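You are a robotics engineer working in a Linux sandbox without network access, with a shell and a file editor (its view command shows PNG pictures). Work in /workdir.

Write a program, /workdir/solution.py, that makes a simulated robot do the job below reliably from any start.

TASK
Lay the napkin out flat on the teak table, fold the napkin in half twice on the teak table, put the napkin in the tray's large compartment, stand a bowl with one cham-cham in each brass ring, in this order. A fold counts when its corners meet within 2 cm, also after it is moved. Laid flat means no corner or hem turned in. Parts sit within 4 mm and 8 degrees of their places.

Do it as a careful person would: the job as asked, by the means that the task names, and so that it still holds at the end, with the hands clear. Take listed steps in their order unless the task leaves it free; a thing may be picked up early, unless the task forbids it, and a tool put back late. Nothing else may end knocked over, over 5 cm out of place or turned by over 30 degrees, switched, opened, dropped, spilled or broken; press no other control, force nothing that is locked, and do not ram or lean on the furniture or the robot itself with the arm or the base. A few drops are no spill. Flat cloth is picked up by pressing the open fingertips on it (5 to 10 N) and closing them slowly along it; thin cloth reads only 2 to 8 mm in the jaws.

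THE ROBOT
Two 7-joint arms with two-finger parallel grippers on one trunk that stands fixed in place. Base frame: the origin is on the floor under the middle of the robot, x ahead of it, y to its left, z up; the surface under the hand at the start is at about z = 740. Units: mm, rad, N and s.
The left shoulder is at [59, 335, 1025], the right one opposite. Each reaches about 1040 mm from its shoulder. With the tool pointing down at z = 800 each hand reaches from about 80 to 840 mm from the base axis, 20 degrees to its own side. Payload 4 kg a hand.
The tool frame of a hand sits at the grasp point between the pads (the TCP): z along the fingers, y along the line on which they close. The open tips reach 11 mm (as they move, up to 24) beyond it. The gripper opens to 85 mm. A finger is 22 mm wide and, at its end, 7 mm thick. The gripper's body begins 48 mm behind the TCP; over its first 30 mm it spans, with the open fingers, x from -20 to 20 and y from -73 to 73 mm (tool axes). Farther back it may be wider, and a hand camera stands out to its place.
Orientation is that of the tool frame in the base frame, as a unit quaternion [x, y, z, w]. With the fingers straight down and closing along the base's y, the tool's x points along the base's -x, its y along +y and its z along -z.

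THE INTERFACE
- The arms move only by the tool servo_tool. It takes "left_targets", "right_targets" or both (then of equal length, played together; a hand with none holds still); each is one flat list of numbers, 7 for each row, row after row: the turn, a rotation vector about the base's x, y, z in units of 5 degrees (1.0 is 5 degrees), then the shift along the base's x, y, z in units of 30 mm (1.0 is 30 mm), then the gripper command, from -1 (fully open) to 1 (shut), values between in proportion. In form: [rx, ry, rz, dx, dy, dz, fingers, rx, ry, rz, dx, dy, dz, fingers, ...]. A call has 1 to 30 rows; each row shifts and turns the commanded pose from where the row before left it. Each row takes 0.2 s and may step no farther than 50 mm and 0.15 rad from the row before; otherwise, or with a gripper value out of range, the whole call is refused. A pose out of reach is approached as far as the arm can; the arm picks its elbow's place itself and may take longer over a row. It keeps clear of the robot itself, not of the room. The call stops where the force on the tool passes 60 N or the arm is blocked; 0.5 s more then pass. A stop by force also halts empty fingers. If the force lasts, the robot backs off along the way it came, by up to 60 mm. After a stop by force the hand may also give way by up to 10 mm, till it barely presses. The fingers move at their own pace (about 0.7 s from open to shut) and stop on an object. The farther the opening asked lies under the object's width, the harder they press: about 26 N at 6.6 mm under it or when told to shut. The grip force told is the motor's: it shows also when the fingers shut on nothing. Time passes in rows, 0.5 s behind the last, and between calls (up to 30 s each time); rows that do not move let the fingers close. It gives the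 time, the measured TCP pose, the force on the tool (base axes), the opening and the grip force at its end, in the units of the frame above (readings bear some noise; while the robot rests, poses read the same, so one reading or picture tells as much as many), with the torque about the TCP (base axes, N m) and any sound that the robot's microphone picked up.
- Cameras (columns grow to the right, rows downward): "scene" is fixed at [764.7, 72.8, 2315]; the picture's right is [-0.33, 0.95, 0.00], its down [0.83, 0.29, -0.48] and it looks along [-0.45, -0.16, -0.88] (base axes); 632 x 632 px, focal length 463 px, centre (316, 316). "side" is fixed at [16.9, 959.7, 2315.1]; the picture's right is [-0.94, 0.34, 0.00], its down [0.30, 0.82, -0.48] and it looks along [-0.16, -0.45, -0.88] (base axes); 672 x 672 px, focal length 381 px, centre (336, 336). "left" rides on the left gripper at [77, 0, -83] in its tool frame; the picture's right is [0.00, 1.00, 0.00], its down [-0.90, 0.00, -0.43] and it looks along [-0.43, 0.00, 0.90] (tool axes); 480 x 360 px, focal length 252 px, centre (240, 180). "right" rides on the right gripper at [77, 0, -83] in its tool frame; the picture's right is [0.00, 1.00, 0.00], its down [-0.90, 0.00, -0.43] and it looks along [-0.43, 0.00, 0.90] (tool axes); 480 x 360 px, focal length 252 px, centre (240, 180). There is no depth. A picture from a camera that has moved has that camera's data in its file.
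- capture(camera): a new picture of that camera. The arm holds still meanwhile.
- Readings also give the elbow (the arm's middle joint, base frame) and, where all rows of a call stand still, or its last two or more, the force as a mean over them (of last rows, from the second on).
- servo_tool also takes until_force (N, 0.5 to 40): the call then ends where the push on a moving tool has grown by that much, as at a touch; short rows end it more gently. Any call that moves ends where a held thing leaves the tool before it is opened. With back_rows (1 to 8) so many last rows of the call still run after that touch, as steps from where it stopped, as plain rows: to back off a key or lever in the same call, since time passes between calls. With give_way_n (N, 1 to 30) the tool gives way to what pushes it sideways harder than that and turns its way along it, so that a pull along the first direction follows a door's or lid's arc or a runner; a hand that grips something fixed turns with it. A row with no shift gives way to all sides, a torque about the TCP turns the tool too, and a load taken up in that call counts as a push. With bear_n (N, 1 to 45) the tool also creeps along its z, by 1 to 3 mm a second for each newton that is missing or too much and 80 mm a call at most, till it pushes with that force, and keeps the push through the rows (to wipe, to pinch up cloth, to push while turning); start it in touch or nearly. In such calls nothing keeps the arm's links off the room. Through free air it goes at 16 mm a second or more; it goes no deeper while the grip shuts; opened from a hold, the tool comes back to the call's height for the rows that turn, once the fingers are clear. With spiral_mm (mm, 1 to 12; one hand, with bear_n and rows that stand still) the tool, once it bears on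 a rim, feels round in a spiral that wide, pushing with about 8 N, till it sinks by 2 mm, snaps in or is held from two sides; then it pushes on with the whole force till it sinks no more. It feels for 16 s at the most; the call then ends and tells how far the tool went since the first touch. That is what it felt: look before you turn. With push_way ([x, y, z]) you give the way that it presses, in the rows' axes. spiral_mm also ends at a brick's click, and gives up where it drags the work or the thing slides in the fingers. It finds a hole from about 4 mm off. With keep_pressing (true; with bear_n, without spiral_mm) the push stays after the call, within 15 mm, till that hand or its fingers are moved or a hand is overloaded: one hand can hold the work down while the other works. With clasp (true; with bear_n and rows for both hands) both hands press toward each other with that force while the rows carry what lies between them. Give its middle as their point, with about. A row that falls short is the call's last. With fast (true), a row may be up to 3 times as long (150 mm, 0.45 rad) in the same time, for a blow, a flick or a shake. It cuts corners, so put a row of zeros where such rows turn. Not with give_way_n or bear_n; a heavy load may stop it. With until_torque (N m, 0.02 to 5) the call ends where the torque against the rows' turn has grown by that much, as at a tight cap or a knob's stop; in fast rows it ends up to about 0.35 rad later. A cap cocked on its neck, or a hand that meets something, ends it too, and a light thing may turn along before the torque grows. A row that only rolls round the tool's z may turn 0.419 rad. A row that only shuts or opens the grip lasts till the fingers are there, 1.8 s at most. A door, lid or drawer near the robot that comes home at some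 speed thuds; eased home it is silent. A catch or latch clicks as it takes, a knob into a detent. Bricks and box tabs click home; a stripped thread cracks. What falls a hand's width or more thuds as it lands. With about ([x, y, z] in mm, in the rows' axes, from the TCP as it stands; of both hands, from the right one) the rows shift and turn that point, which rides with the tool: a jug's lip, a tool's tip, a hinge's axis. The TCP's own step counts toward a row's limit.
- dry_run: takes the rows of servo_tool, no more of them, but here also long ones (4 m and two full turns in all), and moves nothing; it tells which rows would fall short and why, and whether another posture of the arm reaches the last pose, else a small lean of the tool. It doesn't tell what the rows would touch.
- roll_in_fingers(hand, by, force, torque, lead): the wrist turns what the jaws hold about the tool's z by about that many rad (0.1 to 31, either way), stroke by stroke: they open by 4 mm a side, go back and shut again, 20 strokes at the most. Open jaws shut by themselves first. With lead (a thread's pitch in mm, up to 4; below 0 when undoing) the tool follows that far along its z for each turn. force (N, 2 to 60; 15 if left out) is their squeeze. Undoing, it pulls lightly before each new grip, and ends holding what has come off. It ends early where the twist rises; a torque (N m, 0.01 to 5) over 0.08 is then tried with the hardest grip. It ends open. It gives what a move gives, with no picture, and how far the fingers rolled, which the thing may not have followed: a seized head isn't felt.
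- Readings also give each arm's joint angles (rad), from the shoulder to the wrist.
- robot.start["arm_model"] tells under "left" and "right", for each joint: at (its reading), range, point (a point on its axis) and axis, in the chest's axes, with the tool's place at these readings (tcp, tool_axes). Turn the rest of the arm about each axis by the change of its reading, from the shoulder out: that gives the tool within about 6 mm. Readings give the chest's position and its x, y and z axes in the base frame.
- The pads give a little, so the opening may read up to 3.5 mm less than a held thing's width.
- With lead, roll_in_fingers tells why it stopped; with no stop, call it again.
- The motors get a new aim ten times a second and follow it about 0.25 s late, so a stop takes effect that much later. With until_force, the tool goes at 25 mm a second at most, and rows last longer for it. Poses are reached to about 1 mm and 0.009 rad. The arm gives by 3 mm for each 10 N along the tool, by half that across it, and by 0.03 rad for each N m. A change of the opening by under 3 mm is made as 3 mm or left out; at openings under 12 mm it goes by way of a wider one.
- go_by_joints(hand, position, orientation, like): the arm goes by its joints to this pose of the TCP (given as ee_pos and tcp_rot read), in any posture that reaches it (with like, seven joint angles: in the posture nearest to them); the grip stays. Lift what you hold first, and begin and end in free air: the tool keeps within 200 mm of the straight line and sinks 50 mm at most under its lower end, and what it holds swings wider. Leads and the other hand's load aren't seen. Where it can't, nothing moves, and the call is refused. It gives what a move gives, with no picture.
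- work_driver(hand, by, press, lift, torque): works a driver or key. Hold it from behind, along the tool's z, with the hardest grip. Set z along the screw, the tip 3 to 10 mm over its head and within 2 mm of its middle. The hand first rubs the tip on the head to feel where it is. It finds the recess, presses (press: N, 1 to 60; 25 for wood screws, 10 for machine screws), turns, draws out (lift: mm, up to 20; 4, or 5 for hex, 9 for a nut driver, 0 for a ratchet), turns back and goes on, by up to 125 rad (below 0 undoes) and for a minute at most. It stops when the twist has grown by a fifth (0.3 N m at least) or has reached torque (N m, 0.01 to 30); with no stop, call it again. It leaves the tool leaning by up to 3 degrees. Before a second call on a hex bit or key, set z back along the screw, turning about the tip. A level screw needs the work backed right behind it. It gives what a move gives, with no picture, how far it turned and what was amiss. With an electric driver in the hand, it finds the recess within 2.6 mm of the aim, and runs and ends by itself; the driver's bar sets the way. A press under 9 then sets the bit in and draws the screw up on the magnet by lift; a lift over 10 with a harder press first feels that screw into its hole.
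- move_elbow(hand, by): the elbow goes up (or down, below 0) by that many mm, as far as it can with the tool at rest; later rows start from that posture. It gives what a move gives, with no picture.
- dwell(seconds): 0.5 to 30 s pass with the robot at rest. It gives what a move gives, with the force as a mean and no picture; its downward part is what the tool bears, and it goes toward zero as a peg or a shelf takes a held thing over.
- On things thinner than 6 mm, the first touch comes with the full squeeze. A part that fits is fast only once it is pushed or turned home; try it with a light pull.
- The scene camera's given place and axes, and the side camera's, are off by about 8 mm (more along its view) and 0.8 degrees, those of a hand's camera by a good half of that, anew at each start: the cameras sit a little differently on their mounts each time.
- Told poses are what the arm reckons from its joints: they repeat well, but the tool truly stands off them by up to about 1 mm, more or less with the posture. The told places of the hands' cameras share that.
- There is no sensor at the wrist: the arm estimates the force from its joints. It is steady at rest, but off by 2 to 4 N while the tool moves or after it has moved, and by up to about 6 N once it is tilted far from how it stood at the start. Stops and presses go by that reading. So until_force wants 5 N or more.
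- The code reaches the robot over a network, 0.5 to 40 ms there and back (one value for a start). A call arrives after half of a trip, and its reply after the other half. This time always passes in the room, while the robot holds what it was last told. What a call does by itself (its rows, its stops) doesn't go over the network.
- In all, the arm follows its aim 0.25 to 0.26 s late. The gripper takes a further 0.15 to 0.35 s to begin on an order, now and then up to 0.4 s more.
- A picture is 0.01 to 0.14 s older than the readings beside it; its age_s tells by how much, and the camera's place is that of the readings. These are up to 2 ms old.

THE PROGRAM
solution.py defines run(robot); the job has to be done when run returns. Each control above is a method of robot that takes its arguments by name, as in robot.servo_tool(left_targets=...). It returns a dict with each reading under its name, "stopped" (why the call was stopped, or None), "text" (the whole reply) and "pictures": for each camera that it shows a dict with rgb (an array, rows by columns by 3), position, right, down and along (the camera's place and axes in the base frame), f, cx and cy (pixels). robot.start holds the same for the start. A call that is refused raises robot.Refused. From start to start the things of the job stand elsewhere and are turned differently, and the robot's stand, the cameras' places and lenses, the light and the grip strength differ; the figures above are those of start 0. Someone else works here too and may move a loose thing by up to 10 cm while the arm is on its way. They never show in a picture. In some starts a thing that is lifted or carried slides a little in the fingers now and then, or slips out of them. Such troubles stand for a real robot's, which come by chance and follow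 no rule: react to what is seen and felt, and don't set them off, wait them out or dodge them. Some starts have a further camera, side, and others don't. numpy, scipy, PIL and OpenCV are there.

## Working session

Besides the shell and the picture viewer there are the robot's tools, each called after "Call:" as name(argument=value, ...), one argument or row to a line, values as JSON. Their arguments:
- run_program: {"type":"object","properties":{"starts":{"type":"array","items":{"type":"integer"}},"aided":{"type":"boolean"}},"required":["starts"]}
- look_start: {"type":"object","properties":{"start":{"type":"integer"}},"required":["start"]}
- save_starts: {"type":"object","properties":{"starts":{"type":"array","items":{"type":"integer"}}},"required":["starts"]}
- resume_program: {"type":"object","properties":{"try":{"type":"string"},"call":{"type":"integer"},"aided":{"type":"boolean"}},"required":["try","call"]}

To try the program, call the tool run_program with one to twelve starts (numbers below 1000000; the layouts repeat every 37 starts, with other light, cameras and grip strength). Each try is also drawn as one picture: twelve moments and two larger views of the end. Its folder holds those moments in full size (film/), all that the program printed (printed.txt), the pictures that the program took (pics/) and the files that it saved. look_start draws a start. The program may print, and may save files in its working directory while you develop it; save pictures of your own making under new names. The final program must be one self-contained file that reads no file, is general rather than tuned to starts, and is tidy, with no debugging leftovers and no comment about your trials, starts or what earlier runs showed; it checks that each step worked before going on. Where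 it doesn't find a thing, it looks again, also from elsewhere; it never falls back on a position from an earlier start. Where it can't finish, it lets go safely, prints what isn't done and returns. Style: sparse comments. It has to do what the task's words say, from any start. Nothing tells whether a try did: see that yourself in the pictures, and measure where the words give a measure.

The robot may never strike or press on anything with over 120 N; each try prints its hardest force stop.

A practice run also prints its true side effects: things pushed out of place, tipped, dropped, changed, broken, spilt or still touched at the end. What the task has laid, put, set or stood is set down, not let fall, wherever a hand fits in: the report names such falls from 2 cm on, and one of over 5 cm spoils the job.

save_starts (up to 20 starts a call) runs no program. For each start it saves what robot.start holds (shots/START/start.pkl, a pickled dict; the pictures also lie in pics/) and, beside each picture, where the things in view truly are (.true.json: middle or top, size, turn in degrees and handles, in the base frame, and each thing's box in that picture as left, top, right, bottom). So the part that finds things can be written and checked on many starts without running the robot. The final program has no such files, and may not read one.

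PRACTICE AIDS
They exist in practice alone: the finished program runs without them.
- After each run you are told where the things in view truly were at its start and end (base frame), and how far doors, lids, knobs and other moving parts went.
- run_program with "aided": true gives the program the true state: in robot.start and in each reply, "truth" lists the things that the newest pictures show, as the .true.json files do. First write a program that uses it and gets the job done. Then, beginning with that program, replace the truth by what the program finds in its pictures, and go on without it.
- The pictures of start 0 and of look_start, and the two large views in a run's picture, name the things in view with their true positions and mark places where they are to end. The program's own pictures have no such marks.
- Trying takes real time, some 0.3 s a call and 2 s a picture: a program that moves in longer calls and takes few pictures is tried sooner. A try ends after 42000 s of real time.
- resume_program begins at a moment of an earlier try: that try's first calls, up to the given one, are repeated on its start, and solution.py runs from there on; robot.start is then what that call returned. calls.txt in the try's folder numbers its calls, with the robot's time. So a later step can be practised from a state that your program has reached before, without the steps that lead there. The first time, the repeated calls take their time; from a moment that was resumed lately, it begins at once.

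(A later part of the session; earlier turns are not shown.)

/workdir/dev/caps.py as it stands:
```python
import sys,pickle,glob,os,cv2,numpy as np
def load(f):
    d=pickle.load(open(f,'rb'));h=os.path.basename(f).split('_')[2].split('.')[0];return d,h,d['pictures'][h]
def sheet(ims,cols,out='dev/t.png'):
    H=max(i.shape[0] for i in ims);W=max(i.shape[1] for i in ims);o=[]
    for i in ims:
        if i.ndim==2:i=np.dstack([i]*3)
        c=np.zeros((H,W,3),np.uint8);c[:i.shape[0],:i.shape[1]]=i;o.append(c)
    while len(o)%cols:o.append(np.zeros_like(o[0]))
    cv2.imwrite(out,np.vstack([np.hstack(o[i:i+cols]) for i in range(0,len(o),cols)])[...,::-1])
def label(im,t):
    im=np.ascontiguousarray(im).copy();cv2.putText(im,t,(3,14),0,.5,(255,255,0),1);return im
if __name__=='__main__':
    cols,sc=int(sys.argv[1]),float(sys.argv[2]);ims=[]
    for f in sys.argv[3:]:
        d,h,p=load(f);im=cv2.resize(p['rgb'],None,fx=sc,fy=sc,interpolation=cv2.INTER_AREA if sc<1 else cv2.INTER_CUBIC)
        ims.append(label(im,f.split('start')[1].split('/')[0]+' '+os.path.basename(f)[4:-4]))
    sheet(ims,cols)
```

```bash
cd /workdir && for d in runs/076*; do echo "== $d"; grep -E "RESULT|ORDER|TROUBLE|Error|> (spread|toss|pull_apart|fold_first|fold_second)" $d/log.txt | sed -E 's/\{.*\}//; s/^ +//; s/> //' | awk '{ if ($1=="spread"||$1=="toss"||$1=="pull_apart"||$1=="fold_first"||$1=="fold_second") printf "%s; ", $0; else print $0 }' | cut -c1-220; done
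```

```text
== runs/076_start666
pull_apart ; spread  0 1; ORDER [1, 2, 3, 0]
fold_first; fold_second; RESULT hang w1.9 max 50 u [ 23.  11. -11.  -9.] v [  7.   3.  -3. -12.] z [17. 22. 40. 50.] head -45
RESULT second short 11 rect [172. 185.] max 37 u [ 24.  11. -11. -10.] v [  2.   6.  -6. -13.] z [1. 1. 1. 0.] head -34
toss; spread  90 -1; TROUBLE a hand fell short
pull_apart ; spread  -90 -1; spread  0 1; spread  -90 -1; pull_apart ; spread  90 -1; pull_apart ; spread  90 1; pull_apart ; spread  90 1; spread  90 1; 
== runs/076_start668
pull_apart ; spread  -90 1; spread  0 1 right; spread  -90 1; spread  0 1; ORDER [3, 0, 1, 2]
fold_first; fold_second; RESULT hang w2.1 max 38 u [23.  5. -5. -4.] v [  8.   3.  -3. -17.] z [35. 32. 30. 44.] head -45
RESULT second short 16 rect [166. 179.] max 35 u [24.  4. -4.  1.] v [-19.  -1.   1.  -8.] z [6. 3. 2. 1.] head -34
RESULT align short 16 rect [162. 179.] max 35 u [23.  4. -4.  0.] v [-21.  -1.   1. -10.] z [6. 2. 2. 1.] head -179
RESULT smooth short 4 rect [158. 174.] max 24 u [18.  4. -4.  1.] v [ -8.  -0.   0. -10.] z [2. 2. 2. 1.] head -180
RESULT stow short 19 rect [164. 176.] max 29 u [16.  4. -4. -1.] v [-14.  -6.   6.  -3.] z [8. 7. 6. 5.] head 176
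RESULT smooth short 15 rect [163. 174.] max 25 u [15.  4. -4. -1.] v [-11.  -6.   6.  -3.] z [6. 7. 6. 5.] head 173
RESULT smooth short 16 rect [163. 174.] max 26 u [15.  4. -4. -1.] v [-11.  -6.   6.  -3.] z [6. 7. 6. 5.] head 168
RESULT smooth short 7 rect [160. 172.] max 19 u [13.  3. -3. -0.] v [-6. -4.  4. -2.] z [7. 7. 6. 5.] head 167
== runs/076_start669
pull_apart ; spread  0 1; TROUBLE the fingers do not hold the cloth
TROUBLE the fingers do not hold the cloth
pull_apart ; spread  -90 1; TROUBLE the fingers do not hold the cloth
TROUBLE the fingers do not hold the cloth
pull_apart ; spread  0 1; TROUBLE stopped in row 3 (left hand): the held thing left the tool; the commanded pose is now the measured one
pull_apart ; spread  -90 1; spread  0 1; spread  0 1; spread  90 1; spread  0 1 right; ORDER [1, 2, 3, 0]
fold_first; fold_second; RESULT hang w2.3 max 38 u [ 19.  12. -12.  -5.] v [ 10.  10. -10. -16.] z [41. 30. 31. 38.] head -45
RESULT second short 14 rect [162. 165.] max 40 u [ 21.  15. -15.  14.] v [ -3.  13. -13.  10.] z [11.  8.  1.  5.] head -38
RESULT align short 17 rect [161. 168.] max 42 u [ 20.  15. -15.  14.] v [ -3.  14. -14.   8.] z [13. 10.  1.  5.] head -178
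RESULT smooth short 10 rect [159. 164.] max 41 u [ 15.  13. -13.  13.] v [  5.  15. -15.   8.] z [16. 10.  1.  5.] head 175
RESULT smooth short 5 rect [157. 162.] max 39 u [ 10.  12. -12.  13.] v [ 10.  15. -15.   7.] z [21.  6.  1.  5.] head 167
RESULT stow short 14 rect [158. 166.] max 33 u [ 12.  13. -13.  11.] v [ 2.  9. -9. 14.] z [22.  9.  5.  8.] head 178
RESULT smooth short 12 rect [158. 166.] max 32 u [ 11.  13. -13.  10.] v [ 4.  9. -9. 13.] z [22. 11.  5.  9.] head 172
RESULT smooth short 11 rect [157. 166.] max 32 u [ 10.  13. -13.  10.] v [ 4.  9. -9. 13.] z [22. 10.  5.  8.] head 167
RESULT smooth short 6 rect [157. 167.] max 33 u [  6.  13. -13.   4.] v [ 5.  8. -8.  7.] z [26. 21.  6. 18.] head 163
== runs/076_start673
pull_apart ; spread  0 1; ORDER [1, 2, 3, 0]
fold_first; fold_second; RESULT hang w2.0 max 29 u [11.  7. -7.  0.] v [  8.   2.  -2. -18.] z [32. 32. 26. 40.] head -45
RESULT second short 18 rect [167. 168.] max 20 u [12.  3. -3.  2.] v [-10.  -3.   3. -11.] z [4. 2. 2. 1.] head -39
RESULT align short 17 rect [166. 167.] max 18 u [11.  3. -3.  2.] v [ -9.  -2.   2. -11.] z [4. 2. 2. 1.] head -177
RESULT smooth short 7 rect [164. 165.] max 25 u [ 7.  3. -3.  2.] v [  5.   5.  -5. -19.] z [1. 1. 1. 1.] head -178
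RESULT stow short 7 rect [160. 168.] max 11 u [ 6.  2. -2. -3.] v [ 0. -1.  1. -6.] z [7. 6. 6. 5.] head 179
RESULT smooth short 9 rect [161. 168.] max 10 u [ 6.  2. -2. -2.] v [-0. -1.  1. -6.] z [7. 6. 6. 5.] head 174
RESULT smooth short 9 rect [160. 168.] max 10 u [ 5.  3. -3. -3.] v [ 0. -1.  1. -6.] z [7. 6. 6. 5.] head 170
== runs/076_start676
pull_apart ; spread  0 1; ORDER [1, 2, 3, 0]
fold_first; fold_second; TROUBLE a move was refused: it found no way there; nothing moved
RESULT second short 30 rect [165. 317.] max 319 u [-8. -1.  1. -4.] v [-160. -159.  159.  152.] z [2. 1. 1. 1.] head -178
fold_second; RESULT hang w2.6 max 27 u [19.  7. -7.  1.] v [ -0.   4.  -4. -19.] z [35. 37. 36. 43.] head -45
RESULT second short 18 rect [165. 171.] max 28 u [16.  7. -7. -0.] v [-13.  -3.   3. -12.] z [1. 1. 2. 1.] head -37
RESULT align short 18 rect [163. 173.] max 28 u [16.  7. -7. -0.] v [-13.  -3.   3. -12.] z [1. 1. 2. 1.] head -178
RESULT smooth short 7 rect [156. 168.] max 20 u [ 8.  8. -8. -1.] v [  2.  -1.   1. -15.] z [1. 1. 1. 1.] head -178
RESULT stow short 20 rect [162. 175.] max 26 u [ 11.  10. -10.  -4.] v [-8. -8.  8. -5.] z [5. 5. 6. 5.] head 177
RESULT smooth short 19 rect [163. 175.] max 26 u [11.  9. -9. -5.] v [-7. -8.  8. -5.] z [5. 5. 6. 5.] head 170
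RESULT smooth short 18 rect [162. 174.] max 24 u [ 9.  9. -9. -4.] v [-4. -7.  7. -5.] z [5. 5. 6. 5.] head 166
RESULT smooth short 11 rect [159. 174.] max 19 u [ 8.  9. -9. -5.] v [-2. -3.  3. -1.] z [5. 5. 6. 5.] head 164
RESULT smooth short 8 rect [157. 173.] max 16 u [ 8.  8. -8. -4.] v [-2. -2.  2.  1.] z [6. 5. 6. 6.] head 163
== runs/076_start679
pull_apart ; spread  0 1; ORDER [1, 2, 3, 0]
fold_first; fold_second; RESULT hang w2.8 max 33 u [15.  9. -9. -6.] v [  3.   0.  -0. -22.] z [38. 41. 35. 45.] head -45
RESULT second short 17 rect [168. 169.] max 24 u [14.  6. -6.  0.] v [ -8.  -6.   6. -10.] z [1. 1. 2. 1.] head -36
RESULT align short 18 rect [166. 168.] max 23 u [13.  5. -5.  1.] v [-8. -6.  6. -9.] z [2. 1. 2. 1.] head -176
RESULT smooth short 6 rect [159. 165.] max 17 u [ 6.  6. -6. -0.] v [  4.  -4.   4. -12.] z [1. 1. 1. 1.] head -177
RESULT stow short 27 rect [167. 173.] max 33 u [12.  9. -9. -4.] v [ -7. -14.  14.   2.] z [5. 5. 6. 5.] head 175
RESULT smooth short 23 rect [166. 173.] max 33 u [10.  8. -8. -4.] v [ -4. -14.  14.   1.] z [5. 5. 6. 5.] head 171
RESULT smooth short 21 rect [165. 172.] max 33 u [ 9.  9. -9. -4.] v [ -3. -14.  14.   2.] z [5. 5. 6. 5.] head 167
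RESULT smooth short 21 rect [166. 172.] max 32 u [ 9.  9. -9. -4.] v [ -2. -13.  13.   2.] z [5. 5. 6. 5.] head 163
RESULT smooth short 18 rect [162. 173.] max 30 u [ 9.  9. -9. -4.] v [ -1. -12.  12.   1.] z [5. 5. 6. 5.] head 163
== runs/076_start682
pull_apart ; spread  -90 1; spread  -90 1; spread  0 1; ORDER [3, 0, 1, 2]
fold_first; fold_second; RESULT hang w2.0 max 62 u [30.  8. -8. -9.] v [  7.   1.  -1. -40.] z [32. 31. 28. 43.] head -45
RESULT second short 12 rect [173. 174.] max 40 u [22.  7. -7.  7.] v [-20.  -7.   7. -15.] z [5. 3. 1. 2.] head -40
RESULT align short 17 rect [172. 174.] max 38 u [20.  7. -7.  7.] v [-19.  -8.   8. -15.] z [5. 3. 1. 2.] head -177
RESULT smooth short 12 rect [164. 169.] max 26 u [12.  7. -7.  7.] v [ -4.  -8.   8. -15.] z [4. 2. 1. 2.] head 179
RESULT smooth short 4 rect [162. 165.] max 26 u [ 5.  7. -7.  7.] v [  3.  -7.   7. -15.] z [3. 1. 1. 1.] head 176
RESULT stow short 26 rect [168. 175.] max 34 u [12.  9. -9.  5.] v [-10. -14.  14.  -7.] z [9. 6. 7. 6.] head 175
RESULT smooth short 23 rect [167. 173.] max 34 u [10.  9. -9.  5.] v [ -7. -14.  14.  -7.] z [9. 6. 7. 6.] head 172
RESULT smooth short 23 rect [166. 173.] max 34 u [ 8.  9. -9.  4.] v [ -7. -14.  14.  -6.] z [8. 6. 7. 6.] head 169
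RESULT smooth short 8 rect [165. 166.] max 25 u [ 5.  8. -8.  4.] v [ 3. -9.  9. -6.] z [14. 12.  7.  6.] head 167
== runs/076_start687
pull_apart ; pull_apart ; spread  -90 1; spread  0 1; ORDER [2, 3, 0, 1]
fold_first; fold_second; RESULT hang w1.5 max 89 u [ 52.  18. -18.  42.] v [ 23.  32. -32. -44.] z [42. 28. 41. 55.] head -45
RESULT second short 35 rect [161. 193.] max 95 u [ 49.  33. -33.  35.] v [-39.  -7.   7. -58.] z [3. 3. 1. 1.] head -37
toss; spread  90 1; spread  -90 1; spread  90 1; spread  0 1; spread  0 1; spread  90 1; TROUBLE a hand fell short
TROUBLE a hand fell short
spread  0 1; spread  90 1; 
== runs/076_start688
pull_apart ; spread  -90 1; spread  0 1; ORDER [2, 3, 0, 1]
fold_first; fold_second; RESULT hang w2.0 max 100 u [ 48.  36. -36. -42.] v [ -7.  11. -11. -44.] z [68. 40. 49. 69.] head -45
RESULT second short 10 rect [156. 199.] max 108 u [ 25.  30. -30. -25.] v [-66. -28.  28. -41.] z [1. 1. 4. 3.] head -40
toss; TROUBLE the fingers do not hold the cloth
TROUBLE the fingers do not hold the cloth
toss; toss; spread  -90 -1; spread  0 1; spread  0 1; spread  90 1; ORDER [2, 3, 0, 1]
fold_first; fold_second; TROUBLE the fingers do not hold the cloth
TROUBLE the fingers do not hold the cloth
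RESULT second short 36 rect [169. 318.] max 313 u [ 153.  156. -156. -157.] v [-2.  4. -4. -9.] z [3. 1. 1. 1.] head -92
fold_second; RESULT hang w2.4 max 90 u [ 21.   5.  -5. -19.] v [ 27.  24. -24. -51.] z [37. 35. 52. 59.] head -45
RESULT second short 7 rect [164. 172.] max 78 u [10.  7. -7. -0.] v [ 12.  10. -10. -65.] z [4. 1. 1. 1.] head -40
RESULT align short 5 rect [162. 171.] max 80 u [10.  6. -6. -0.] v [ 10.  10. -10. -69.] z [5. 1. 1. 1.] head -176
RESULT stow short 9 rect [166. 168.] max 67 u [10.  6. -6.  1.] v [  1.   8.  -8. -59.] z [18.  5.  5.  6.] head -174
RESULT smooth short 8 rect [167. 168.] max 66 u [ 9.  7. -7.  1.] v [  5.   7.  -7. -59.] z [17.  5.  5.  5.] head -179
RESULT smooth short 7 rect [168. 168.] max 67 u [11.  7. -7.  0.] v [  5.   7.  -7. -60.] z [10.  5.  5.  5.] head 178
== runs/076_start689
pull_apart ; spread  0 1; ORDER [1, 2, 3, 0]
fold_first; fold_second; RESULT hang w3.5 max 38 u [16.  3. -3. -4.] v [  9.   8.  -8. -22.] z [37. 34. 33. 45.] head -45
RESULT second short 13 rect [163. 165.] max 12 u [ 9.  0. -0.  1.] v [-6.  2. -2. -7.] z [3. 3. 2. 1.] head -42
RESULT align short 13 rect [159. 164.] max 12 u [ 8. -0.  0.  1.] v [-7.  2. -2. -9.] z [3. 3. 2. 1.] head -178
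RESULT smooth short 8 rect [157. 162.] max 11 u [ 3.  1. -1.  1.] v [ 2.  2. -2. -9.] z [4. 3. 2. 1.] head 176
RESULT stow short 32 rect [167. 176.] max 31 u [17. -0.  0.  1.] v [-24.   2.  -2.  -7.] z [7. 8. 6. 6.] head 174
RESULT smooth short 27 rect [165. 175.] max 27 u [16. -0.  0.  1.] v [-20.   2.  -2.  -7.] z [7. 7. 6. 5.] head 168
RESULT smooth short 18 rect [161. 170.] max 19 u [10. -1.  1.  2.] v [-5.  0. -0. -0.] z [22.  7.  6.  5.] head 166
RESULT smooth short 12 rect [158. 168.] max 23 u [ 6. -2.  2.  3.] v [ 8.  0. -0. -1.] z [26. 10.  6.  5.] head 166
RESULT smooth short 9 rect [158. 163.] max 23 u [ 4. -1.  1.  2.] v [15.  0. -0. -1.] z [22.  9.  6.  5.] head 164
== runs/076_start691
pull_apart ; spread  0 1; ORDER [1, 2, 3, 0]
fold_first; fold_second; TROUBLE the fingers do not hold the cloth
TROUBLE the fingers do not hold the cloth
RESULT second short 27 rect [173. 319.] max 319 u [ 164.  155. -155. -142.] v [ 3.  2. -2. -2.] z [1. 1. 1. 3.] head -89
fold_second; RESULT hang w1.7 max 63 u [ 15.  17. -17. -11.] v [-39. -13.  13. -48.] z [35. 19. 52. 61.] head -45
RESULT second short 3 rect [190. 216.] max 83 u [ 22.  32. -32.  14.] v [-48. -16.  16. -51.] z [1. 1. 1. 1.] head -52
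pull_apart ; spread  0 1; spread  90 -1; ORDER [0, 1, 2, 3]
fold_first; fold_second; RESULT hang w1.9 max 31 u [20.  5. -5. -6.] v [ -5.  11. -11. -17.] z [42. 32. 31. 36.] head -45
RESULT second short 24 rect [170. 170.] max 29 u [12. -0.  0. -0.] v [-22.   4.  -4. -13.] z [1. 6. 4. 1.] head -42
RESULT align short 24 rect [168. 171.] max 28 u [12.  0. -0.  1.] v [-22.   3.  -3. -13.] z [1. 6. 5. 1.] head -179
RESULT smooth short 7 rect [164. 166.] max 18 u [ 7.  0. -0.  0.] v [ -7.   4.  -4. -14.] z [2. 5. 3. 1.] head 176
RESULT stow short 11 rect [167. 167.] max 12 u [ 4. -0.  0. -1.] v [-9.  2. -2. -7.] z [ 7. 10.  8.  5.] head -180
RESULT smooth short 8 rect [166. 167.] max 13 u [ 5.  0. -0. -1.] v [-10.   2.  -2.  -7.] z [ 7. 10.  8.  5.] head 173
== runs/076_start697
pull_apart ; spread  0 1; ORDER [1, 2, 3, 0]
fold_first; fold_second; RESULT hang w2.1 max 45 u [13. -2.  2. 17.] v [  5.  12. -12. -29.] z [33. 34. 24. 40.] head -45
RESULT second short 23 rect [168. 170.] max 46 u [  7. -11.  11.  16.] v [ -6.   7.  -7. -30.] z [5. 3. 2. 1.] head -42
RESULT align short 23 rect [168. 177.] max 47 u [  4. -11.  11.  16.] v [ -3.   8.  -8. -31.] z [5. 2. 1. 1.] head -177
RESULT smooth short 18 rect [168. 178.] max 47 u [  0. -11.  11.  16.] v [  6.   7.  -7. -31.] z [4. 1. 2. 1.] head -179
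RESULT smooth short 17 rect [166. 178.] max 47 u [ -2. -11.  11.  16.] v [  8.   7.  -7. -32.] z [4. 1. 1. 1.] head -180
RESULT smooth short 19 rect [165. 180.] max 47 u [ -4. -11.  11.  16.] v [ 11.   8.  -8. -32.] z [3. 1. 1. 1.] head 180
RESULT smooth short 21 rect [167. 179.] max 49 u [ -6. -11.  11.  15.] v [ 13.   8.  -8. -32.] z [4. 1. 2. 1.] head 178
RESULT stow short 21 rect [155. 177.] max 27 u [-5. -9.  9.  9.] v [  6.   2.  -2. -16.] z [10.  8.  7.  5.] head 180
RESULT smooth short 20 rect [156. 176.] max 27 u [-5. -8.  8.  9.] v [  6.   2.  -2. -16.] z [10.  8.  7.  5.] head 179
RESULT smooth short 22 rect [159. 177.] max 28 u [-5. -8.  8. 10.] v [  7.   2.  -2. -16.] z [10.  8.  7.  5.] head 177
RESULT smooth short 22 rect [158. 177.] max 28 u [-6. -8.  8.  9.] v [  7.   3.  -3. -16.] z [10.  8.  7.  5.] head 176
RESULT smooth short 21 rect [158. 177.] max 27 u [-5. -9.  9. 10.] v [  7.   2.  -2. -16.] z [10.  8.  7.  5.] head 174
```

```bash
cd /workdir
nproc; free -g | head -2; ls -la sim/ | head -60; grep -il -E "flip|classic" sim/*.py dev/x*.py; cat sim/m.py
```

```text
2
               total        used        free      shared  buff/cache   available
Mem:               3           0           3           0           0           3
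total 20360
drwxr-xr-x 2 agent agent     4096 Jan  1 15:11 .
drwxr-xr-x 9 agent agent     4096 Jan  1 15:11 ..
-rw-r--r-- 1 agent agent      504 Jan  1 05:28 a.py
-rw-r--r-- 1 agent agent      693 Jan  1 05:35 b.py
-rw-r--r-- 1 agent agent 11111528 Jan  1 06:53 bad.pkl
-rw-r--r-- 1 agent agent      325 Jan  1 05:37 c.py
-rw-r--r-- 1 agent agent      844 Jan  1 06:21 e.py
-rwxr-xr-x 1 agent agent      162 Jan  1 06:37 go.sh
-rw-r--r-- 1 agent agent      221 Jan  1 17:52 jobs1
-rw-r--r-- 1 agent agent      196 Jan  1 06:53 jobs2
-rw-r--r-- 1 agent agent      508 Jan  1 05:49 l.py
-rw-r--r-- 1 agent agent  3811541 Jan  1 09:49 last.pkl
-rw-r--r-- 1 agent agent  4164657 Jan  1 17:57 lasts1.pkl
-rw-r--r-- 1 agent agent  1643391 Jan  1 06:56 lasts2.pkl
-rw-r--r-- 1 agent agent    13185 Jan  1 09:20 m.py
-rw-r--r-- 1 agent agent     1958 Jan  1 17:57 out1
-rw-r--r-- 1 agent agent      899 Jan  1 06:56 out2
-rw-r--r-- 1 agent agent     1317 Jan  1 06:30 sec.py
-rw-r--r-- 1 agent agent     7091 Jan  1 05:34 strip.pkl
-rw-r--r-- 1 agent agent     7091 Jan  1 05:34 strip1.pkl
-rw-r--r-- 1 agent agent      390 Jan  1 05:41 v.py
-rw-r--r-- 1 agent agent      481 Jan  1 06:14 vv.py
-rw-r--r-- 1 agent agent    15036 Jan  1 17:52 w.py
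sim/m.py
# my own toy model of napkin + two grippers, driven by the same Folder code
import os;os.environ['OMP_NUM_THREADS']='1';os.environ['OPENBLAS_NUM_THREADS']='1'
import sys,time,pickle,mujoco,warnings;warnings.simplefilter("ignore");mujoco.set_mju_user_warning(lambda s:None)
for p in ('p1','p2','p3','p4'): exec(open(f'/workdir/dev/{p}.py').read())
np.set_printoptions(precision=1,suppress=True,linewidth=200)
N=17;CORN=[(N-1,0),(N-1,N-1),(0,N-1),(0,0)]
def xml(young=1e2,mass=.02,mu=.8,table=.5,dt=.001,tray=(0,0),its=100,flip=1,rad=.0007,damp=.0001,solver='CG',hard=.97,**k):
    g=''.join(f'''<body name="m{h}" mocap="true" pos="0 {s} 1"/><body name="h{h}" pos="0 {s} 1" gravcomp="1"><freejoint/><inertial pos="0 0 0" mass="1" diaginertia=".01 .01 .01"/>'''+
      ''.join(f'''<body gravcomp="1"><joint name="j{h}{k}" type="slide" axis="0 {sg} 0" damping="60" armature=".3" range="0 .05"/><geom type="mesh" mesh="f" pos="0 {sg*.0035} -.022" mass=".05" friction="1.2" contype="2" conaffinity="5" solref=".004 1" solimp="{hard} {hard} .001" priority="1"/></body>''' for k,sg in((0,1),(1,-1)))+'</body>' for h,s in SIDE.items())
    tx,ty=np.array(tray)/1e3
    t=''.join(f'<geom type="box" pos="{tx+x} {ty+y} {.74+z/2}" size="{a} {b} {z/2}" friction="{table}" contype="1" conaffinity="0"/>' for x,y,a,b,z in((0,0,.155,.105,.004),(0,.103,.155,.002,.018),(0,-.103,.155,.002,.018),(.153,0,.002,.105,.018),(-.052,0,.002,.105,.018)))
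    e=k.get('edge');top=f'<geom type="plane" size="2 2 .1" pos="0 0 .74" friction="{table}" contype="1" conaffinity="0"/>'
    if e: top=f'<geom type="box" size=".4 .6 .02" pos="{e/1e3+.403} 0 .72" friction="{table}" contype="1" conaffinity="0"/><geom type="capsule" size=".003" fromto="{e/1e3+.003} -.5 .737 {e/1e3+.003} .5 .737" friction="{table}" contype="2" conaffinity="4" priority="2"/>'
    pts=''.join(f'<body name="v{i*N+j}" pos="{(i-8)*.0194} {(j-8)*.0194} 0"><joint type="slide" axis="1 0 0"/><joint type="slide" axis="0 1 0"/><joint type="slide" axis="0 0 1"/><geom size="{rad}" mass="{mass/N/N}" friction=".01" contype="0" conaffinity="1"/></body>' for i in range(N) for j in range(N));el=[]
    for i in range(N-1):
        for j in range(N-1):
            a,b,c,d=i*N+j,(i+1)*N+j,(i+1)*N+j+1,i*N+j+1
            el+=[a,b,d,b,c,d] if flip else [a,b,c,a,c,d]
    patches='';E=np.array(el).reshape(16,16,6);P=k.get('patch',4)
    for i in range(0,16,P):
        for j in range(0,16,P):
            u,inv=np.unique(E[i:i+P,j:j+P],return_inverse=True)
            patches+=f"""<flex name="p{i}_{j}" dim="2" body="{' '.join(f'v{x}' for x in u)}" vertex="{'0 0 0 '*len(u)}" element="{' '.join(map(str,inv.ravel()))}" radius="{rad}"><contact contype="4" conaffinity="6" selfcollide="auto" internal="false" friction="{mu}" solref=".006 1" solimp=".9 .95 .001" condim="3"/></flex>"""
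    return f'''<mujoco><size memory="200M"/><option timestep="{dt}" solver="{solver}" iterations="{its}" tolerance="1e-6" jacobian="sparse" integrator="Euler" cone="{k.get('cone','pyramidal')}" impratio="{k.get('imp',1)}"/>
<asset><mesh name="f" vertex="-0.011 -0.0035 -0.022 -0.011 -0.0035 0.022 -0.011 0.0035 -0.022 -0.011 0.0035 0.022 0.011 -0.0035 -0.022 0.011 -0.0035 0.022 0.011 0.0035 -0.022 0.011 0.0035 0.022"/></asset><default><geom solref=".004 1" solimp="{hard} {hard} .001"/></default><worldbody>{top}{t}{g}
{pts}</worldbody><deformable><flex name="c" dim="2" body="{' '.join(f'v{i}' for i in range(N*N))}" vertex="{'0 0 0 '*N*N}" element="{' '.join(map(str,el))}" radius="{rad}">
<elasticity young="{young}" poisson="0" thickness=".001" elastic2d="bend" damping="{damp}"/>
<contact contype="0" conaffinity="0" selfcollide="none" internal="false"/></flex>{patches}</deformable>
<equality><flex flex="c" solref=".004 1" solimp="{k.get('soft',.95)} .99 .001"/>{''.join(f'<weld body1="m{h}" body2="h{h}" solref=".035 1" solimp=".2 .2 .001"/><joint joint1="j{h}0" joint2="j{h}1" solref=".005 1"/>' for h in HANDS)}{''.join(f'<connect body1="v{i}" body2="h{h}" anchor="0 0 0" active="false" solref=".004 1" solimp=".99 .99 .001"/>' for h in HANDS for i in range(24))}</equality>
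<actuator>{''.join(f'<position joint="j{h}{k}" kp="8000" forcerange="-30 30" forcelimited="true"/>' for h in HANDS for k in(0,1))}</actuator></mujoco>'''
class Toy(Arms):
    def __init__(s,**k):
        s.m=mujoco.MjModel.from_xml_string(xml(**k));s.d=mujoco.MjData(s.m);s.pose={h:aside(h) for h in HANDS};s.drift={};s.wall=9999;s.snaps=[];s.shut=k.get('shut',3.5);s.glued={};s.T=.2
        s.reading={h+'_joint angles':[0]*7 for h in HANDS};s.b=s.m.flex_vertbodyid[:N*N];s.qa=s.m.jnt_qposadr[s.m.body_jntadr[s.b]][0];s.m.dof_damping[16:]=k.get('air',2e-4)
        s.put(s.pose);s.kd,s.ks,s.kx=k.get('kd',1.6e-5),k.get('ks',0),k.get('kx',0);el=s.m.flex_elem.reshape(-1,3)[:512];E={}
        for t in el:
            for a in range(3): E.setdefault(tuple(sorted((t[a],t[a-1]))),[]).append(t[a-2])
        s.H=np.array([(*e,*o) for e,o in E.items() if len(o)==2]);I=np.arange(N*N).reshape(N,N);s.rest=s.m.body_pos[s.b].copy()
        s.S=np.r_[np.c_[I[2:].ravel(),I[:-2].ravel()],np.c_[I[:,2:].ravel(),I[:,:-2].ravel()]] if not s.kx else s.H[:,2:];s.L=np.linalg.norm(s.rest[s.S[:,0]]-s.rest[s.S[:,1]],axis=1)
    def bend(s):
        x=s.d.qpos[s.qa:].reshape(-1,3)+s.rest;F=np.zeros((N*N,3))
        def add(i,g):
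            for c in range(3): F[:,c]+=np.bincount(i,g[:,c],N*N)
        if s.kd:
            a,b,c,d=(x[i] for i in s.H.T);e=b-a;l=np.linalg.norm(e,axis=1)[:,None];n1,n2=np.cross(e,c-a),np.cross(d-a,e);A1,A2=(n1*n1).sum(1)[:,None],(n2*n2).sum(1)[:,None]
            th=np.arctan2((np.cross(n1,n2)*e/l).sum(1),(n1*n2).sum(1))[:,None];gc,gd=-l*n1/A1,-l*n2/A2;tc,td=((c-a)*e).sum(1)[:,None]/l**2,((d-a)*e).sum(1)[:,None]/l**2;M=-s.kd*th*(l/.0194)**2
            add(s.H.T.ravel(),np.vstack([M*g for g in(-(1-tc)*gc-(1-td)*gd,-tc*gc-td*gd,gc,gd)]))
        if s.ks or s.kx:
            e=x[s.S[:,0]]-x[s.S[:,1]];l=np.linalg.norm(e,axis=1)+1e-6;g=((s.ks or s.kx)*(s.L-l)/l)[:,None]*e;add(s.S.T.ravel(),np.vstack([g,-g]))
        s.d.qfrc_applied[16:]=F.ravel()
    def aim(s,h,p):
        i=HANDS.index(h);s.d.mocap_pos[i]=p[:3]/1e3;s.d.mocap_quat[i]=np.roll(tool_frame(p)[1].as_quat(),1);s.d.ctrl[2*i:2*i+2]=max(p[6],s.shut)/2e3
    def put(s,poses):
        for h,p in poses.items():
            i=HANDS.index(h);s.aim(h,p);s.d.qpos[9*i:9*i+9]=*s.d.mocap_pos[i],*s.d.mocap_quat[i],p[6]/2e3,p[6]/2e3;s.pose[h]=p;s.reading[h+'_ee_pos']=tool_frame(p)[0]
    def travel(s,t): s.put({h:t.get(h,aside(h)) for h in HANDS})
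    @property
    def v(s): return 1e3*(s.d.qpos[s.qa:].reshape(-1,3)+s.m.body_pos[s.b]).reshape(N,N,3)
    def set(s,v): s.d.qpos[s.qa:]=(v.reshape(-1,3)/1e3-s.m.body_pos[s.b]).ravel();s.d.qvel[:]=0
    def width(s,h): i=HANDS.index(h);return max(1.01,1e3*s.d.qpos[9*i+7:9*i+9].sum())
    def force(s,h):
        i=HANDS.index(h);return s.d.efc_force[s.d.efc_type==0][7*i:7*i+3]*1.0 if 0 else (s.d.qpos[9*i:9*i+3]-s.d.mocap_pos[i])*3300
    def wait(s,t):
        for _ in range(int(t/s.m.opt.timestep)):
            if s.kd or s.ks or s.kx: s.bend()
            mujoco.mj_step(s.m,s.d)
    def snap(s,tag=''): s.snaps.append((tag,s.v.copy(),{h:(s.d.qpos[9*i:9*i+9].copy()) for i,h in enumerate(HANDS)}))
    def feel(s,h,on):
        i=HANDS.index(h);g=[j for j in range(s.m.ngeom) if s.m.body_rootid[s.m.geom_bodyid[j]]==s.m.body('h'+h).id]
        s.m.geom_contype[g]=2*on;s.m.geom_conaffinity[g]=5*on
    def glue(s,h,width):
        e=s.m.neq-48+24*HANDS.index(h)
        if width>9 and h in s.glued: s.d.eq_active[e:e+24]=0;s.glued.pop(h);s.feel(h,1)
    def pin(s,h,ids,world):
        i=HANDS.index(h);e=s.m.neq-48+24*i;q=s.d.qpos[9*i:9*i+7];loc=Rotation.from_quat(np.roll(q[3:],-1)).inv().apply(world/1e3-q[:3]);s.glued[h]=ids
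        for n,j in enumerate(ids): s.m.eq_obj1id[e+n]=s.b[j];s.m.eq_data[e+n,:6]=0,0,0,*loc[n];s.d.eq_active[e+n]=1
    def ideal(s,grips,still=None,top=()):
        s.put(grips);v=s.v.reshape(-1,3).copy();plan={}
        for h,g in grips.items():
            s.feel(h,0);a,c=way(g[3]),way(g[3]+90);x,y=(v[:,:2]-g[:2])@a,(v[:,:2]-g[:2])@c;band=abs(x)<17
            y0=y[band][np.argmin(abs(y[band]))];ids=np.flatnonzero(band&(abs(y-y0)<27));k=np.round((y[ids]-y0)/19.4)
            lay=np.array([sum((abs(x[ids]-x[j])<9.7)&(k==kj)&(v[ids,2]<v[j,2])) for j,kj in zip(ids,k)])
            if h in top: ids,k,lay=ids[lay>0],k[lay>0],lay[lay>0]*0
            plan[h]=ids,k,lay,g[:2]+np.outer(x[ids],a),c,y0,(still[h]*g[6]/2 if still else np.zeros(2))
        for t in np.linspace(0,1,60):
            for h,(ids,k,lay,base,c,y0,sh) in plan.items():
                s.aim(h,changed(grips[h],t*sh,width=(1-t)*grips[h][6]));half=(1-t)*19.4+t*(.8+1.6*lay)
                w=np.c_[base+np.outer(k*half+(1-t)*y0,c)+t*sh,740.8+1.5*lay+(k==0)*np.sqrt(19.4**2-((1-t)*19.4+t*1.5)**2)]
                u=min(1,5*t);s.pin(h,ids,u*w+(1-u)*v[ids])
            s.wait(.02)
        s.pose.update({h:changed(g,plan[h][-1],width=0) for h,g in grips.items()});s.snap('shut');s.move(raised(dict((h,s.pose[h]) for h in grips),22,step=9))
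    def play(s,path):
        k=10
        for a,b in zip(path,path[1:]):
            for j in range(k):
                for h in b: s.aim(h,a[h]+(b[h]-a[h])*(j+1)/k)
                s.wait(s.T/k+1e-9)
            s.snap()
            for h in b: s.glue(h,b[h][6])
        s.wait(.2);s.pose.update(path[-1]);s.reading.update({h+'_ee_pos':tool_frame(p)[0] for h,p in path[-1].items()})
    def corners(s): return np.array([s.v[c] for c in CORN])
    def meet(s): q=s.corners();return [round(norm(q[i]-q[j])) for i,j in((0,1),(1,2),(2,3),(3,0),(0,2),(1,3))]
class Seen:
    def __init__(s,arms):
        v=arms.v.reshape(-1,3);s.centre=v[:,:2].mean(0);m=np.zeros((1400,1400),'u1')
        for e in arms.m.flex_elem.reshape(-1,3)[:512]: cv2.fillPoly(m,[np.round(v[e,:2]+(0,700)).astype('i')[:,::-1].copy()],1)
        s.mask=m>0;s.plan=type('P',(),dict(origin=np.array([0,-700.]),scale=1));s.outline=Cloth.trace(s);s.area=m.sum()
    quadrangle=Cloth.quadrangle
def world(c=(583,-42),**k):
    c=np.array(c,float);arms=Toy(tray=c+(-100,-308),**k);sc=Scene(arms);sc.table=c+np.outer((-.5,.5),TABLE_SIZE);sc.tray=c+(-100,-308)+np.outer((-.5,.5),TRAY_SIZE);sc.plate=c+(0,300);sc.bowls=[]
    f=Folder(sc,None);f.centred=lambda h,g:g;f.pinch=arms.ideal
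    v=arms.v;v[...,:2]+=f.middle;v[...,2]=740.8;arms.set(v);return arms,f
def draw(arms,snaps,views=((0,90),(-35,25)),size=230,name='/workdir/dev/t%s.png'%os.environ.get('O',''),cols=8,half=150):
    el=arms.m.flex_elem.reshape(-1,3)[:512];ims=[];ij=np.mgrid[:N,:N].reshape(2,-1).T[el].mean(1)
    col=np.array([(235,90,80),(90,200,90),(100,130,245),(230,120,230)])[np.select([(ij[:,0]>8)&(ij[:,1]<8),ij[:,0]>8,ij[:,1]>8],[0,1,2],3)]
    for tag,v,hands in snaps:
        v=v.reshape(-1,3);c=(v.max(0)+v.min(0))/2;colm=[]
        for az,elv in views:
            d=np.array([*(np.cos(np.radians(elv))*way(az)),-np.sin(np.radians(elv))]);r=np.array([*way(az-90),0]);u=np.cross(r,d);k=size/2/half
            px=lambda p:np.round(16*(np.stack([(p-c)@r,-(p-c)@u],-1)*k+size/2)).astype('i')
            im=np.full((size,size,3),50,'u1')
            for t in np.arange(-200,201,50):
                for a,b in(((t,-200),(t,200)),((-200,t),(200,t))): cv2.line(im,*map(tuple,px(np.array([[*(c[:2]+a),740],[*(c[:2]+b),740]]))),(75,75,75),1,cv2.LINE_AA,4)
            zb=np.full((size,size),1e9);P=px(v)/16;dep=v@d;n=np.cross(v[el[:,1]]-v[el[:,0]],v[el[:,2]]-v[el[:,0]]);n/=np.linalg.norm(n,axis=1)[:,None]+1e-9
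            for e,cc,nn in zip(el,col,n):
                p=P[e];lo=np.maximum(np.floor(p.min(0)).astype(int),0);hi=np.minimum(np.ceil(p.max(0)).astype(int)+1,size);M=np.c_[p,np.ones(3)]
                if (hi<=lo).any() or abs(np.linalg.det(M))<1e-3: continue
                X,Y=np.meshgrid(np.arange(lo[0],hi[0]),np.arange(lo[1],hi[1]));w=np.dstack([X,Y,np.ones(X.shape)])@np.linalg.inv(M);z=w@dep[e];sl=(slice(lo[1],hi[1]),slice(lo[0],hi[0]))
                ok=(w>-.02).all(-1)&(z<zb[sl]);zb[sl][ok]=z[ok];im[sl][ok]=(cc*(.45+.55*abs(nn@unit(d+.6*r-.6*u)))*(1-.25*(w.min(-1)<.05))[...,None])[ok]
            for q in hands.values():
                R=Rotation.from_quat(np.roll(q[3:7],-1))
                for sg in(1,-1): cv2.polylines(im,[px(q[:3]*1e3+R.apply([(x,sg*(q[7]*1e3+3),z) for x,z in((-11,-44),(-11,0),(11,0),(11,-44))]))],0,(255,255,0),1,cv2.LINE_AA,4)
            colm.append(im)
        im=np.vstack(colm);cv2.putText(im,tag,(3,13),0,.42,(255,255,255),1);ims.append(im)
    ims+=[ims[0]*0]*(-len(ims)%cols);cv2.imwrite(name,np.vstack([np.hstack(ims[i:i+cols]) for i in range(0,len(ims),cols)])[...,::-1])
def some(snaps,n,a=0): return [(f'{i} '+snaps[i][0],)+snaps[i][1:] for i in np.linspace(a,len(snaps)-1,n).round().astype(int)]
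def strip(arms,f,up=14,shear=0,at=None):
    """the state after fold 1, made by hand"""
    v=arms.v;x0=f.front+25 if at is None else at
    for i in range(N):
        k=abs(i-8);top=i>8
        v[i,:,0]=x0+(0 if k==0 else np.sqrt(19.4**2-(up-(3 if top else 0))**2)+(k-1)*19.4)
        v[i,:,2]=740.75+(up if k==0 else 1.6*top+1.4*(top and k==1));v[i,:,1]-=shear*k/8*top
    arms.set(v);arms.wait(.6)
```

```bash
cd /workdir && cat dev/emb.py dev/x28.py; head -c 600 dev/states.py; echo; ls runs/076_start697/state* runs/076_start673/state* runs/076_start668/state* runs/076_start676/state*; cat dev/f3.py; cat dev/res.sh
```

```text
# usage: emb.py state.pkl... -> dev/states.py  (states as literals, keyed by (start, call))
import sys,pickle,base64,re
out={}
for f in sys.argv[1:]:
    s=int(f.split('start')[1].split('/')[0]);out[s]=base64.b64encode(open(f,'rb').read()).decode()
open('/workdir/dev/states.py','w').write('STATES = '+repr(out)+'''
def resumed(robot):
    import base64
    d = pickle.loads(base64.b64decode(STATES[START]))
    arms = Arms.__new__(Arms); arms.robot, arms.reading, arms.offsets, arms.pose = robot, dict(robot.start), d['offsets'], d['pose']; D['arms'] = arms; arms.drift, arms.wall = {}, d['table'][1, 0] + 5
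    scene = Scene(arms)
    for k in ('table', 'tray', 'plate', 'bowls', 'napkin'): setattr(scene, k, d[k])
    return scene, Folder(scene, Server(scene))
def side_pose(hand, at, direction, distance=300, lean=60):
    d = way(direction); p = pose((0, 0), 0, nearest([direction + 180 + k * 360 for k in (-1, 0, 1)], 180 * SIDE[hand]), OPEN, lean * d)
    tcp, turn = tool_frame(p)
    p[:3] = at - turn.apply(CAMERA_AT + distance * np.array([-0.174, 0, 0.985])) - tcp
    return p
''')
HANDED = -1
def true_corners(robot):
    rep = robot.r.capture(camera='scene'); D['calls'] += 1
    t = [t for t in rep.get('truth', []) if t['name'] == 'napkin']
    return np.array(t[0]['own_corners'], float) if t else np.full((4, 3), 0.0)
def told(robot, what, u):
    K = true_corners(robot)[D['order'][::HANDED]]; m = K[1:3, :2].mean(0)
    log('RESULT', what, 'max', max(meet(K)), 'u', ((K[:, :2] - m) @ u).round(), 'v', ((K[:, :2] - m) @ left_of(u) * HANDED).round(), 'z', (K[:, 2] - 740).round(), 'K', m.round(), 'head', round(heading(u)), 'w', [D['arms'].width(h) for h in HANDS])
    return K
def seen(f, what):
    cloth = f.scene.look_at_napkin(); f.crease = cloth.square(f.crease)[1]
    told(f.arms.robot, what + ' short %.0f' % cloth.shortfall(f.crease), f.crease); return cloth
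COMB = ((-150, 195, 22), (-90, 150, 22), (-30, 105, 22), (30, 62, 20), (80, 36, 16), (232, 28, 16), (245, 13, 14), (260, 13, 9))
def fold_comb(self, cloth):
    near_right, far_right, far_left, near_left = cloth.quadrangle()
    out, edge = left_of(unit(near_right + far_right - far_left - near_left)), (near_right + near_left) / 2
    rim, ahead = np.array([self.compartment[0], self.scene.tray[1, 1]]), way(90)
    options = []
    for hand, lean in itertools.product(HANDS, (45, 39, 33)):
        with contextlib.suppress(Trouble):
            spot = edge + (9 + 6 * self.misses + FINGER / 2 * np.cos(np.radians(lean))) * out
            grip = self.grip(hand, spot, heading(out) + 180 * SIDE[hand], PINCH, lean * out)
            hold = Hold({hand: pose(spot + 60 * out, 0, grip[3], 0, grip[4:6] - 42 * out)})
            lift, hold = hold.at(hold.centre, QUARTER_HANGING + 28, step=20), hold.but(turn=-heading(out))
            end = rim + (0, COMB[-1][0])
            moves = ([lift, hold.at(rim - (0, 180), QUARTER_HANGING + 32, step=20), {'rows': 4}], [hold.at(rim + (0, y), z, step=step) for y, z, step in COMB],
                     [dict(hold.at(end + 12 * ahead, 13, 24), rows=2), {}, {}, hold.at(end + 43 * ahead, 14, 24, step=12), hold.at(end + 43 * ahead, 60, 24)])
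            strain = 0.008 * max(norm(leg[hand][4:6]) for leg in moves[1]) ** 2 - 2.5 * grip[4:6] @ out
            options.append((strain, hand, grip, moves))
    if not options: raise Trouble('the napkin is out of reach')
    _, hand, grip, moves = min(options, key=lambda option: option[0])
    log('GRIP', hand, grip, 'start', moves[0][1][hand], 'end', moves[1][-1][hand])
    self.hover({hand: grip})
    self.pinch({hand: self.centred(hand, grip)}, least=1.45)
    self.folded, self.scene.napkin, self.crease = True, rim + (0, 155), way(-45)
    for legs, what in zip(moves, (' hang', ' laid', None)):
        self.arms.move(*legs)
        if what: told(self.arms.robot, what, self.crease)
fold_comb.__name__ = 'fold_second'; Folder.fold_second = fold_comb
traced(Folder, 'fold_second', 'align')
def trial(robot):
    scene, f = resumed(robot)
    o = {593: 3, 609: 3, 618: 3, 612: 2, 615: 1, 598: 1}[START]; D['order'] = [(o + k) % 4 for k in range(4)]
    f.fold_second(scene.look_at_napkin()); cloth = seen(f, 'fold')
    f.align(cloth); cloth = seen(f, 'twist')
    for k in range(2): f.smooth(cloth); cloth = seen(f, 'wipe')
STATES = {598: 'gASVTAMAAAAAAAB9lCiMB29mZnNldHOUfZQojARsZWZ0lIwWbnVtcHkuX2NvcmUubXVsdGlhcnJheZSMDF9yZWNvbnN0cnVjdJSTlIwFbnVtcHmUjAduZGFycmF5lJOUSwCFlEMBYpSHlFKUKEsBSwOFlGgHjAVkdHlwZZSTlIwCZjiUiYiHlFKUKEsDjAE8lE5OTkr/////Sv////9LAHSUYolDGDhpnTby3MC/PybTAHc3EMD0k4eEaYUhwJR0lGJoBIwGc2NhbGFylJOUaBNDCJy367BIYi6/lIaUUpSGlIwFcmlnaHSUaAZoCUsAhZRoC4eUUpQoSwFLA4WUaBOJQxiEohr8r8X5P0AMx3lRz8k/0JxU1/AtBkCUdJRiaBloE0MIzdkoscDzXT+UhpRSlIaUdYwEcG9zZZR9lChoA2gGaAlLAIWUaAuHlFKUKEsBSweFlGgTiUM4zMzMzMzcfUAy9LgPrjkWwHEZL7iLbo5AAAAAAACAVkAJc9m/rw/GvAAAAAAAACTAAAAAAABAVUCUdJRiaB5oBmgJSwCFlGgLh5RSlChLAUsHhZRoE4lDOMzM
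runs/076_start668/state_114_fold_second.pkl
runs/076_start668/state_142_smooth.pkl
runs/076_start668/state_149_stow.pkl
runs/076_start668/state_14_spread.pkl
runs/076_start668/state_164_smooth.pkl
runs/076_start668/state_171_smooth.pkl
runs/076_start668/state_178_smooth.pkl
runs/076_start668/state_37_spread.pkl
runs/076_start668/state_60_spread.pkl
runs/076_start668/state_79_spread.pkl
runs/076_start668/state_99_fold_first.pkl
runs/076_start673/state_105_stow.pkl
runs/076_start673/state_120_smooth.pkl
runs/076_start673/state_127_smooth.pkl
runs/076_start673/state_32_spread.pkl
runs/076_start673/state_52_fold_first.pkl
runs/076_start673/state_70_fold_second.pkl
runs/076_start673/state_98_smooth.pkl
runs/076_start676/state_105_smooth.pkl
runs/076_start676/state_112_smooth.pkl
runs/076_start676/state_119_smooth.pkl
runs/076_start676/state_126_smooth.pkl
runs/076_start676/state_14_spread.pkl
runs/076_start676/state_32_fold_first.pkl
runs/076_start676/state_47_fold_second.pkl
runs/076_start676/state_54_fold_second.pkl
runs/076_start676/state_83_smooth.pkl
runs/076_start676/state_90_stow.pkl
runs/076_start697/state_105_stow.pkl
runs/076_start697/state_120_smooth.pkl
runs/076_start697/state_127_smooth.pkl
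runs/076_start697/state_134_smooth.pkl
runs/076_start697/state_141_smooth.pkl
runs/076_start697/state_14_spread.pkl
runs/076_start697/state_34_fold_first.pkl
runs/076_start697/state_51_fold_second.pkl
runs/076_start697/state_77_smooth.pkl
runs/076_start697/state_84_smooth.pkl
runs/076_start697/state_91_smooth.pkl
runs/076_start697/state_98_smooth.pkl
import sys,glob,pickle,cv2,numpy as np,re
sys.path.insert(0,'/workdir/dev')
from caps import sheet,label
# f3.py cols size regex runs...: whole plans with tips and true corners; only looks from the first one matching regex on
cols,size,what=int(sys.argv[1]),int(sys.argv[2]),sys.argv[3];ims=[]
for r in sorted(sum([glob.glob(a) for a in sys.argv[4:]],[])):
    on=False
    for f in sorted(glob.glob(r+'/cloth_*.pkl')):
        d=pickle.load(open(f,'rb'));on=on or re.search(what,d['after'])
        if not on: continue
        im=d['rgb'].astype('f');im=np.ascontiguousarray((255*np.clip(im/np.percentile(im,99),0,1)**.9).astype('u1'))
        lo,hi=d['outline'].min(0),d['outline'].max(0);c=(lo+hi)/2-d['origin'];h=max(190,(hi-lo).max()/2+12);k=size/(2*h)
        im=cv2.warpAffine(cv2.GaussianBlur(im,(0,0),.5/k if k<1 else .3),np.array([[k,0,size/2-k*c[1]],[0,k,size/2-k*c[0]]]),(size,size),flags=cv2.INTER_CUBIC)
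        px=lambda p:tuple(int(round(v)) for v in ((np.array(p[:2])-d['origin']-c)*k+size/2)[::-1])
        for p,sq,pat in d['corners']:
            cv2.circle(im,px(p),7,(0,255,255),1);cv2.putText(im,'%d'%(10*(sq+max(pat,0))),(px(p)[0]+6,px(p)[1]-4),0,.36,(0,255,255),1)
        if d['truth']:
            for i,p in enumerate(d['truth'][0]['own_corners']): cv2.circle(im,px(p),3,[(255,0,0),(0,200,0),(0,0,255),(255,0,255)][i],-1)
        ims.append(label(im,f.split('start')[1][:3]+' '+f[-6:-4]+' '+d['after'][-12:]))
sheet(ims,cols)
#!/bin/bash
cd /workdir; for r in "$@"; do echo "== $r"; grep -h "RESULT\|= TRUE \[\|Trace\|Error\|TROUBLE\|Trouble" $r/log.txt | cut -c1-200; done
```

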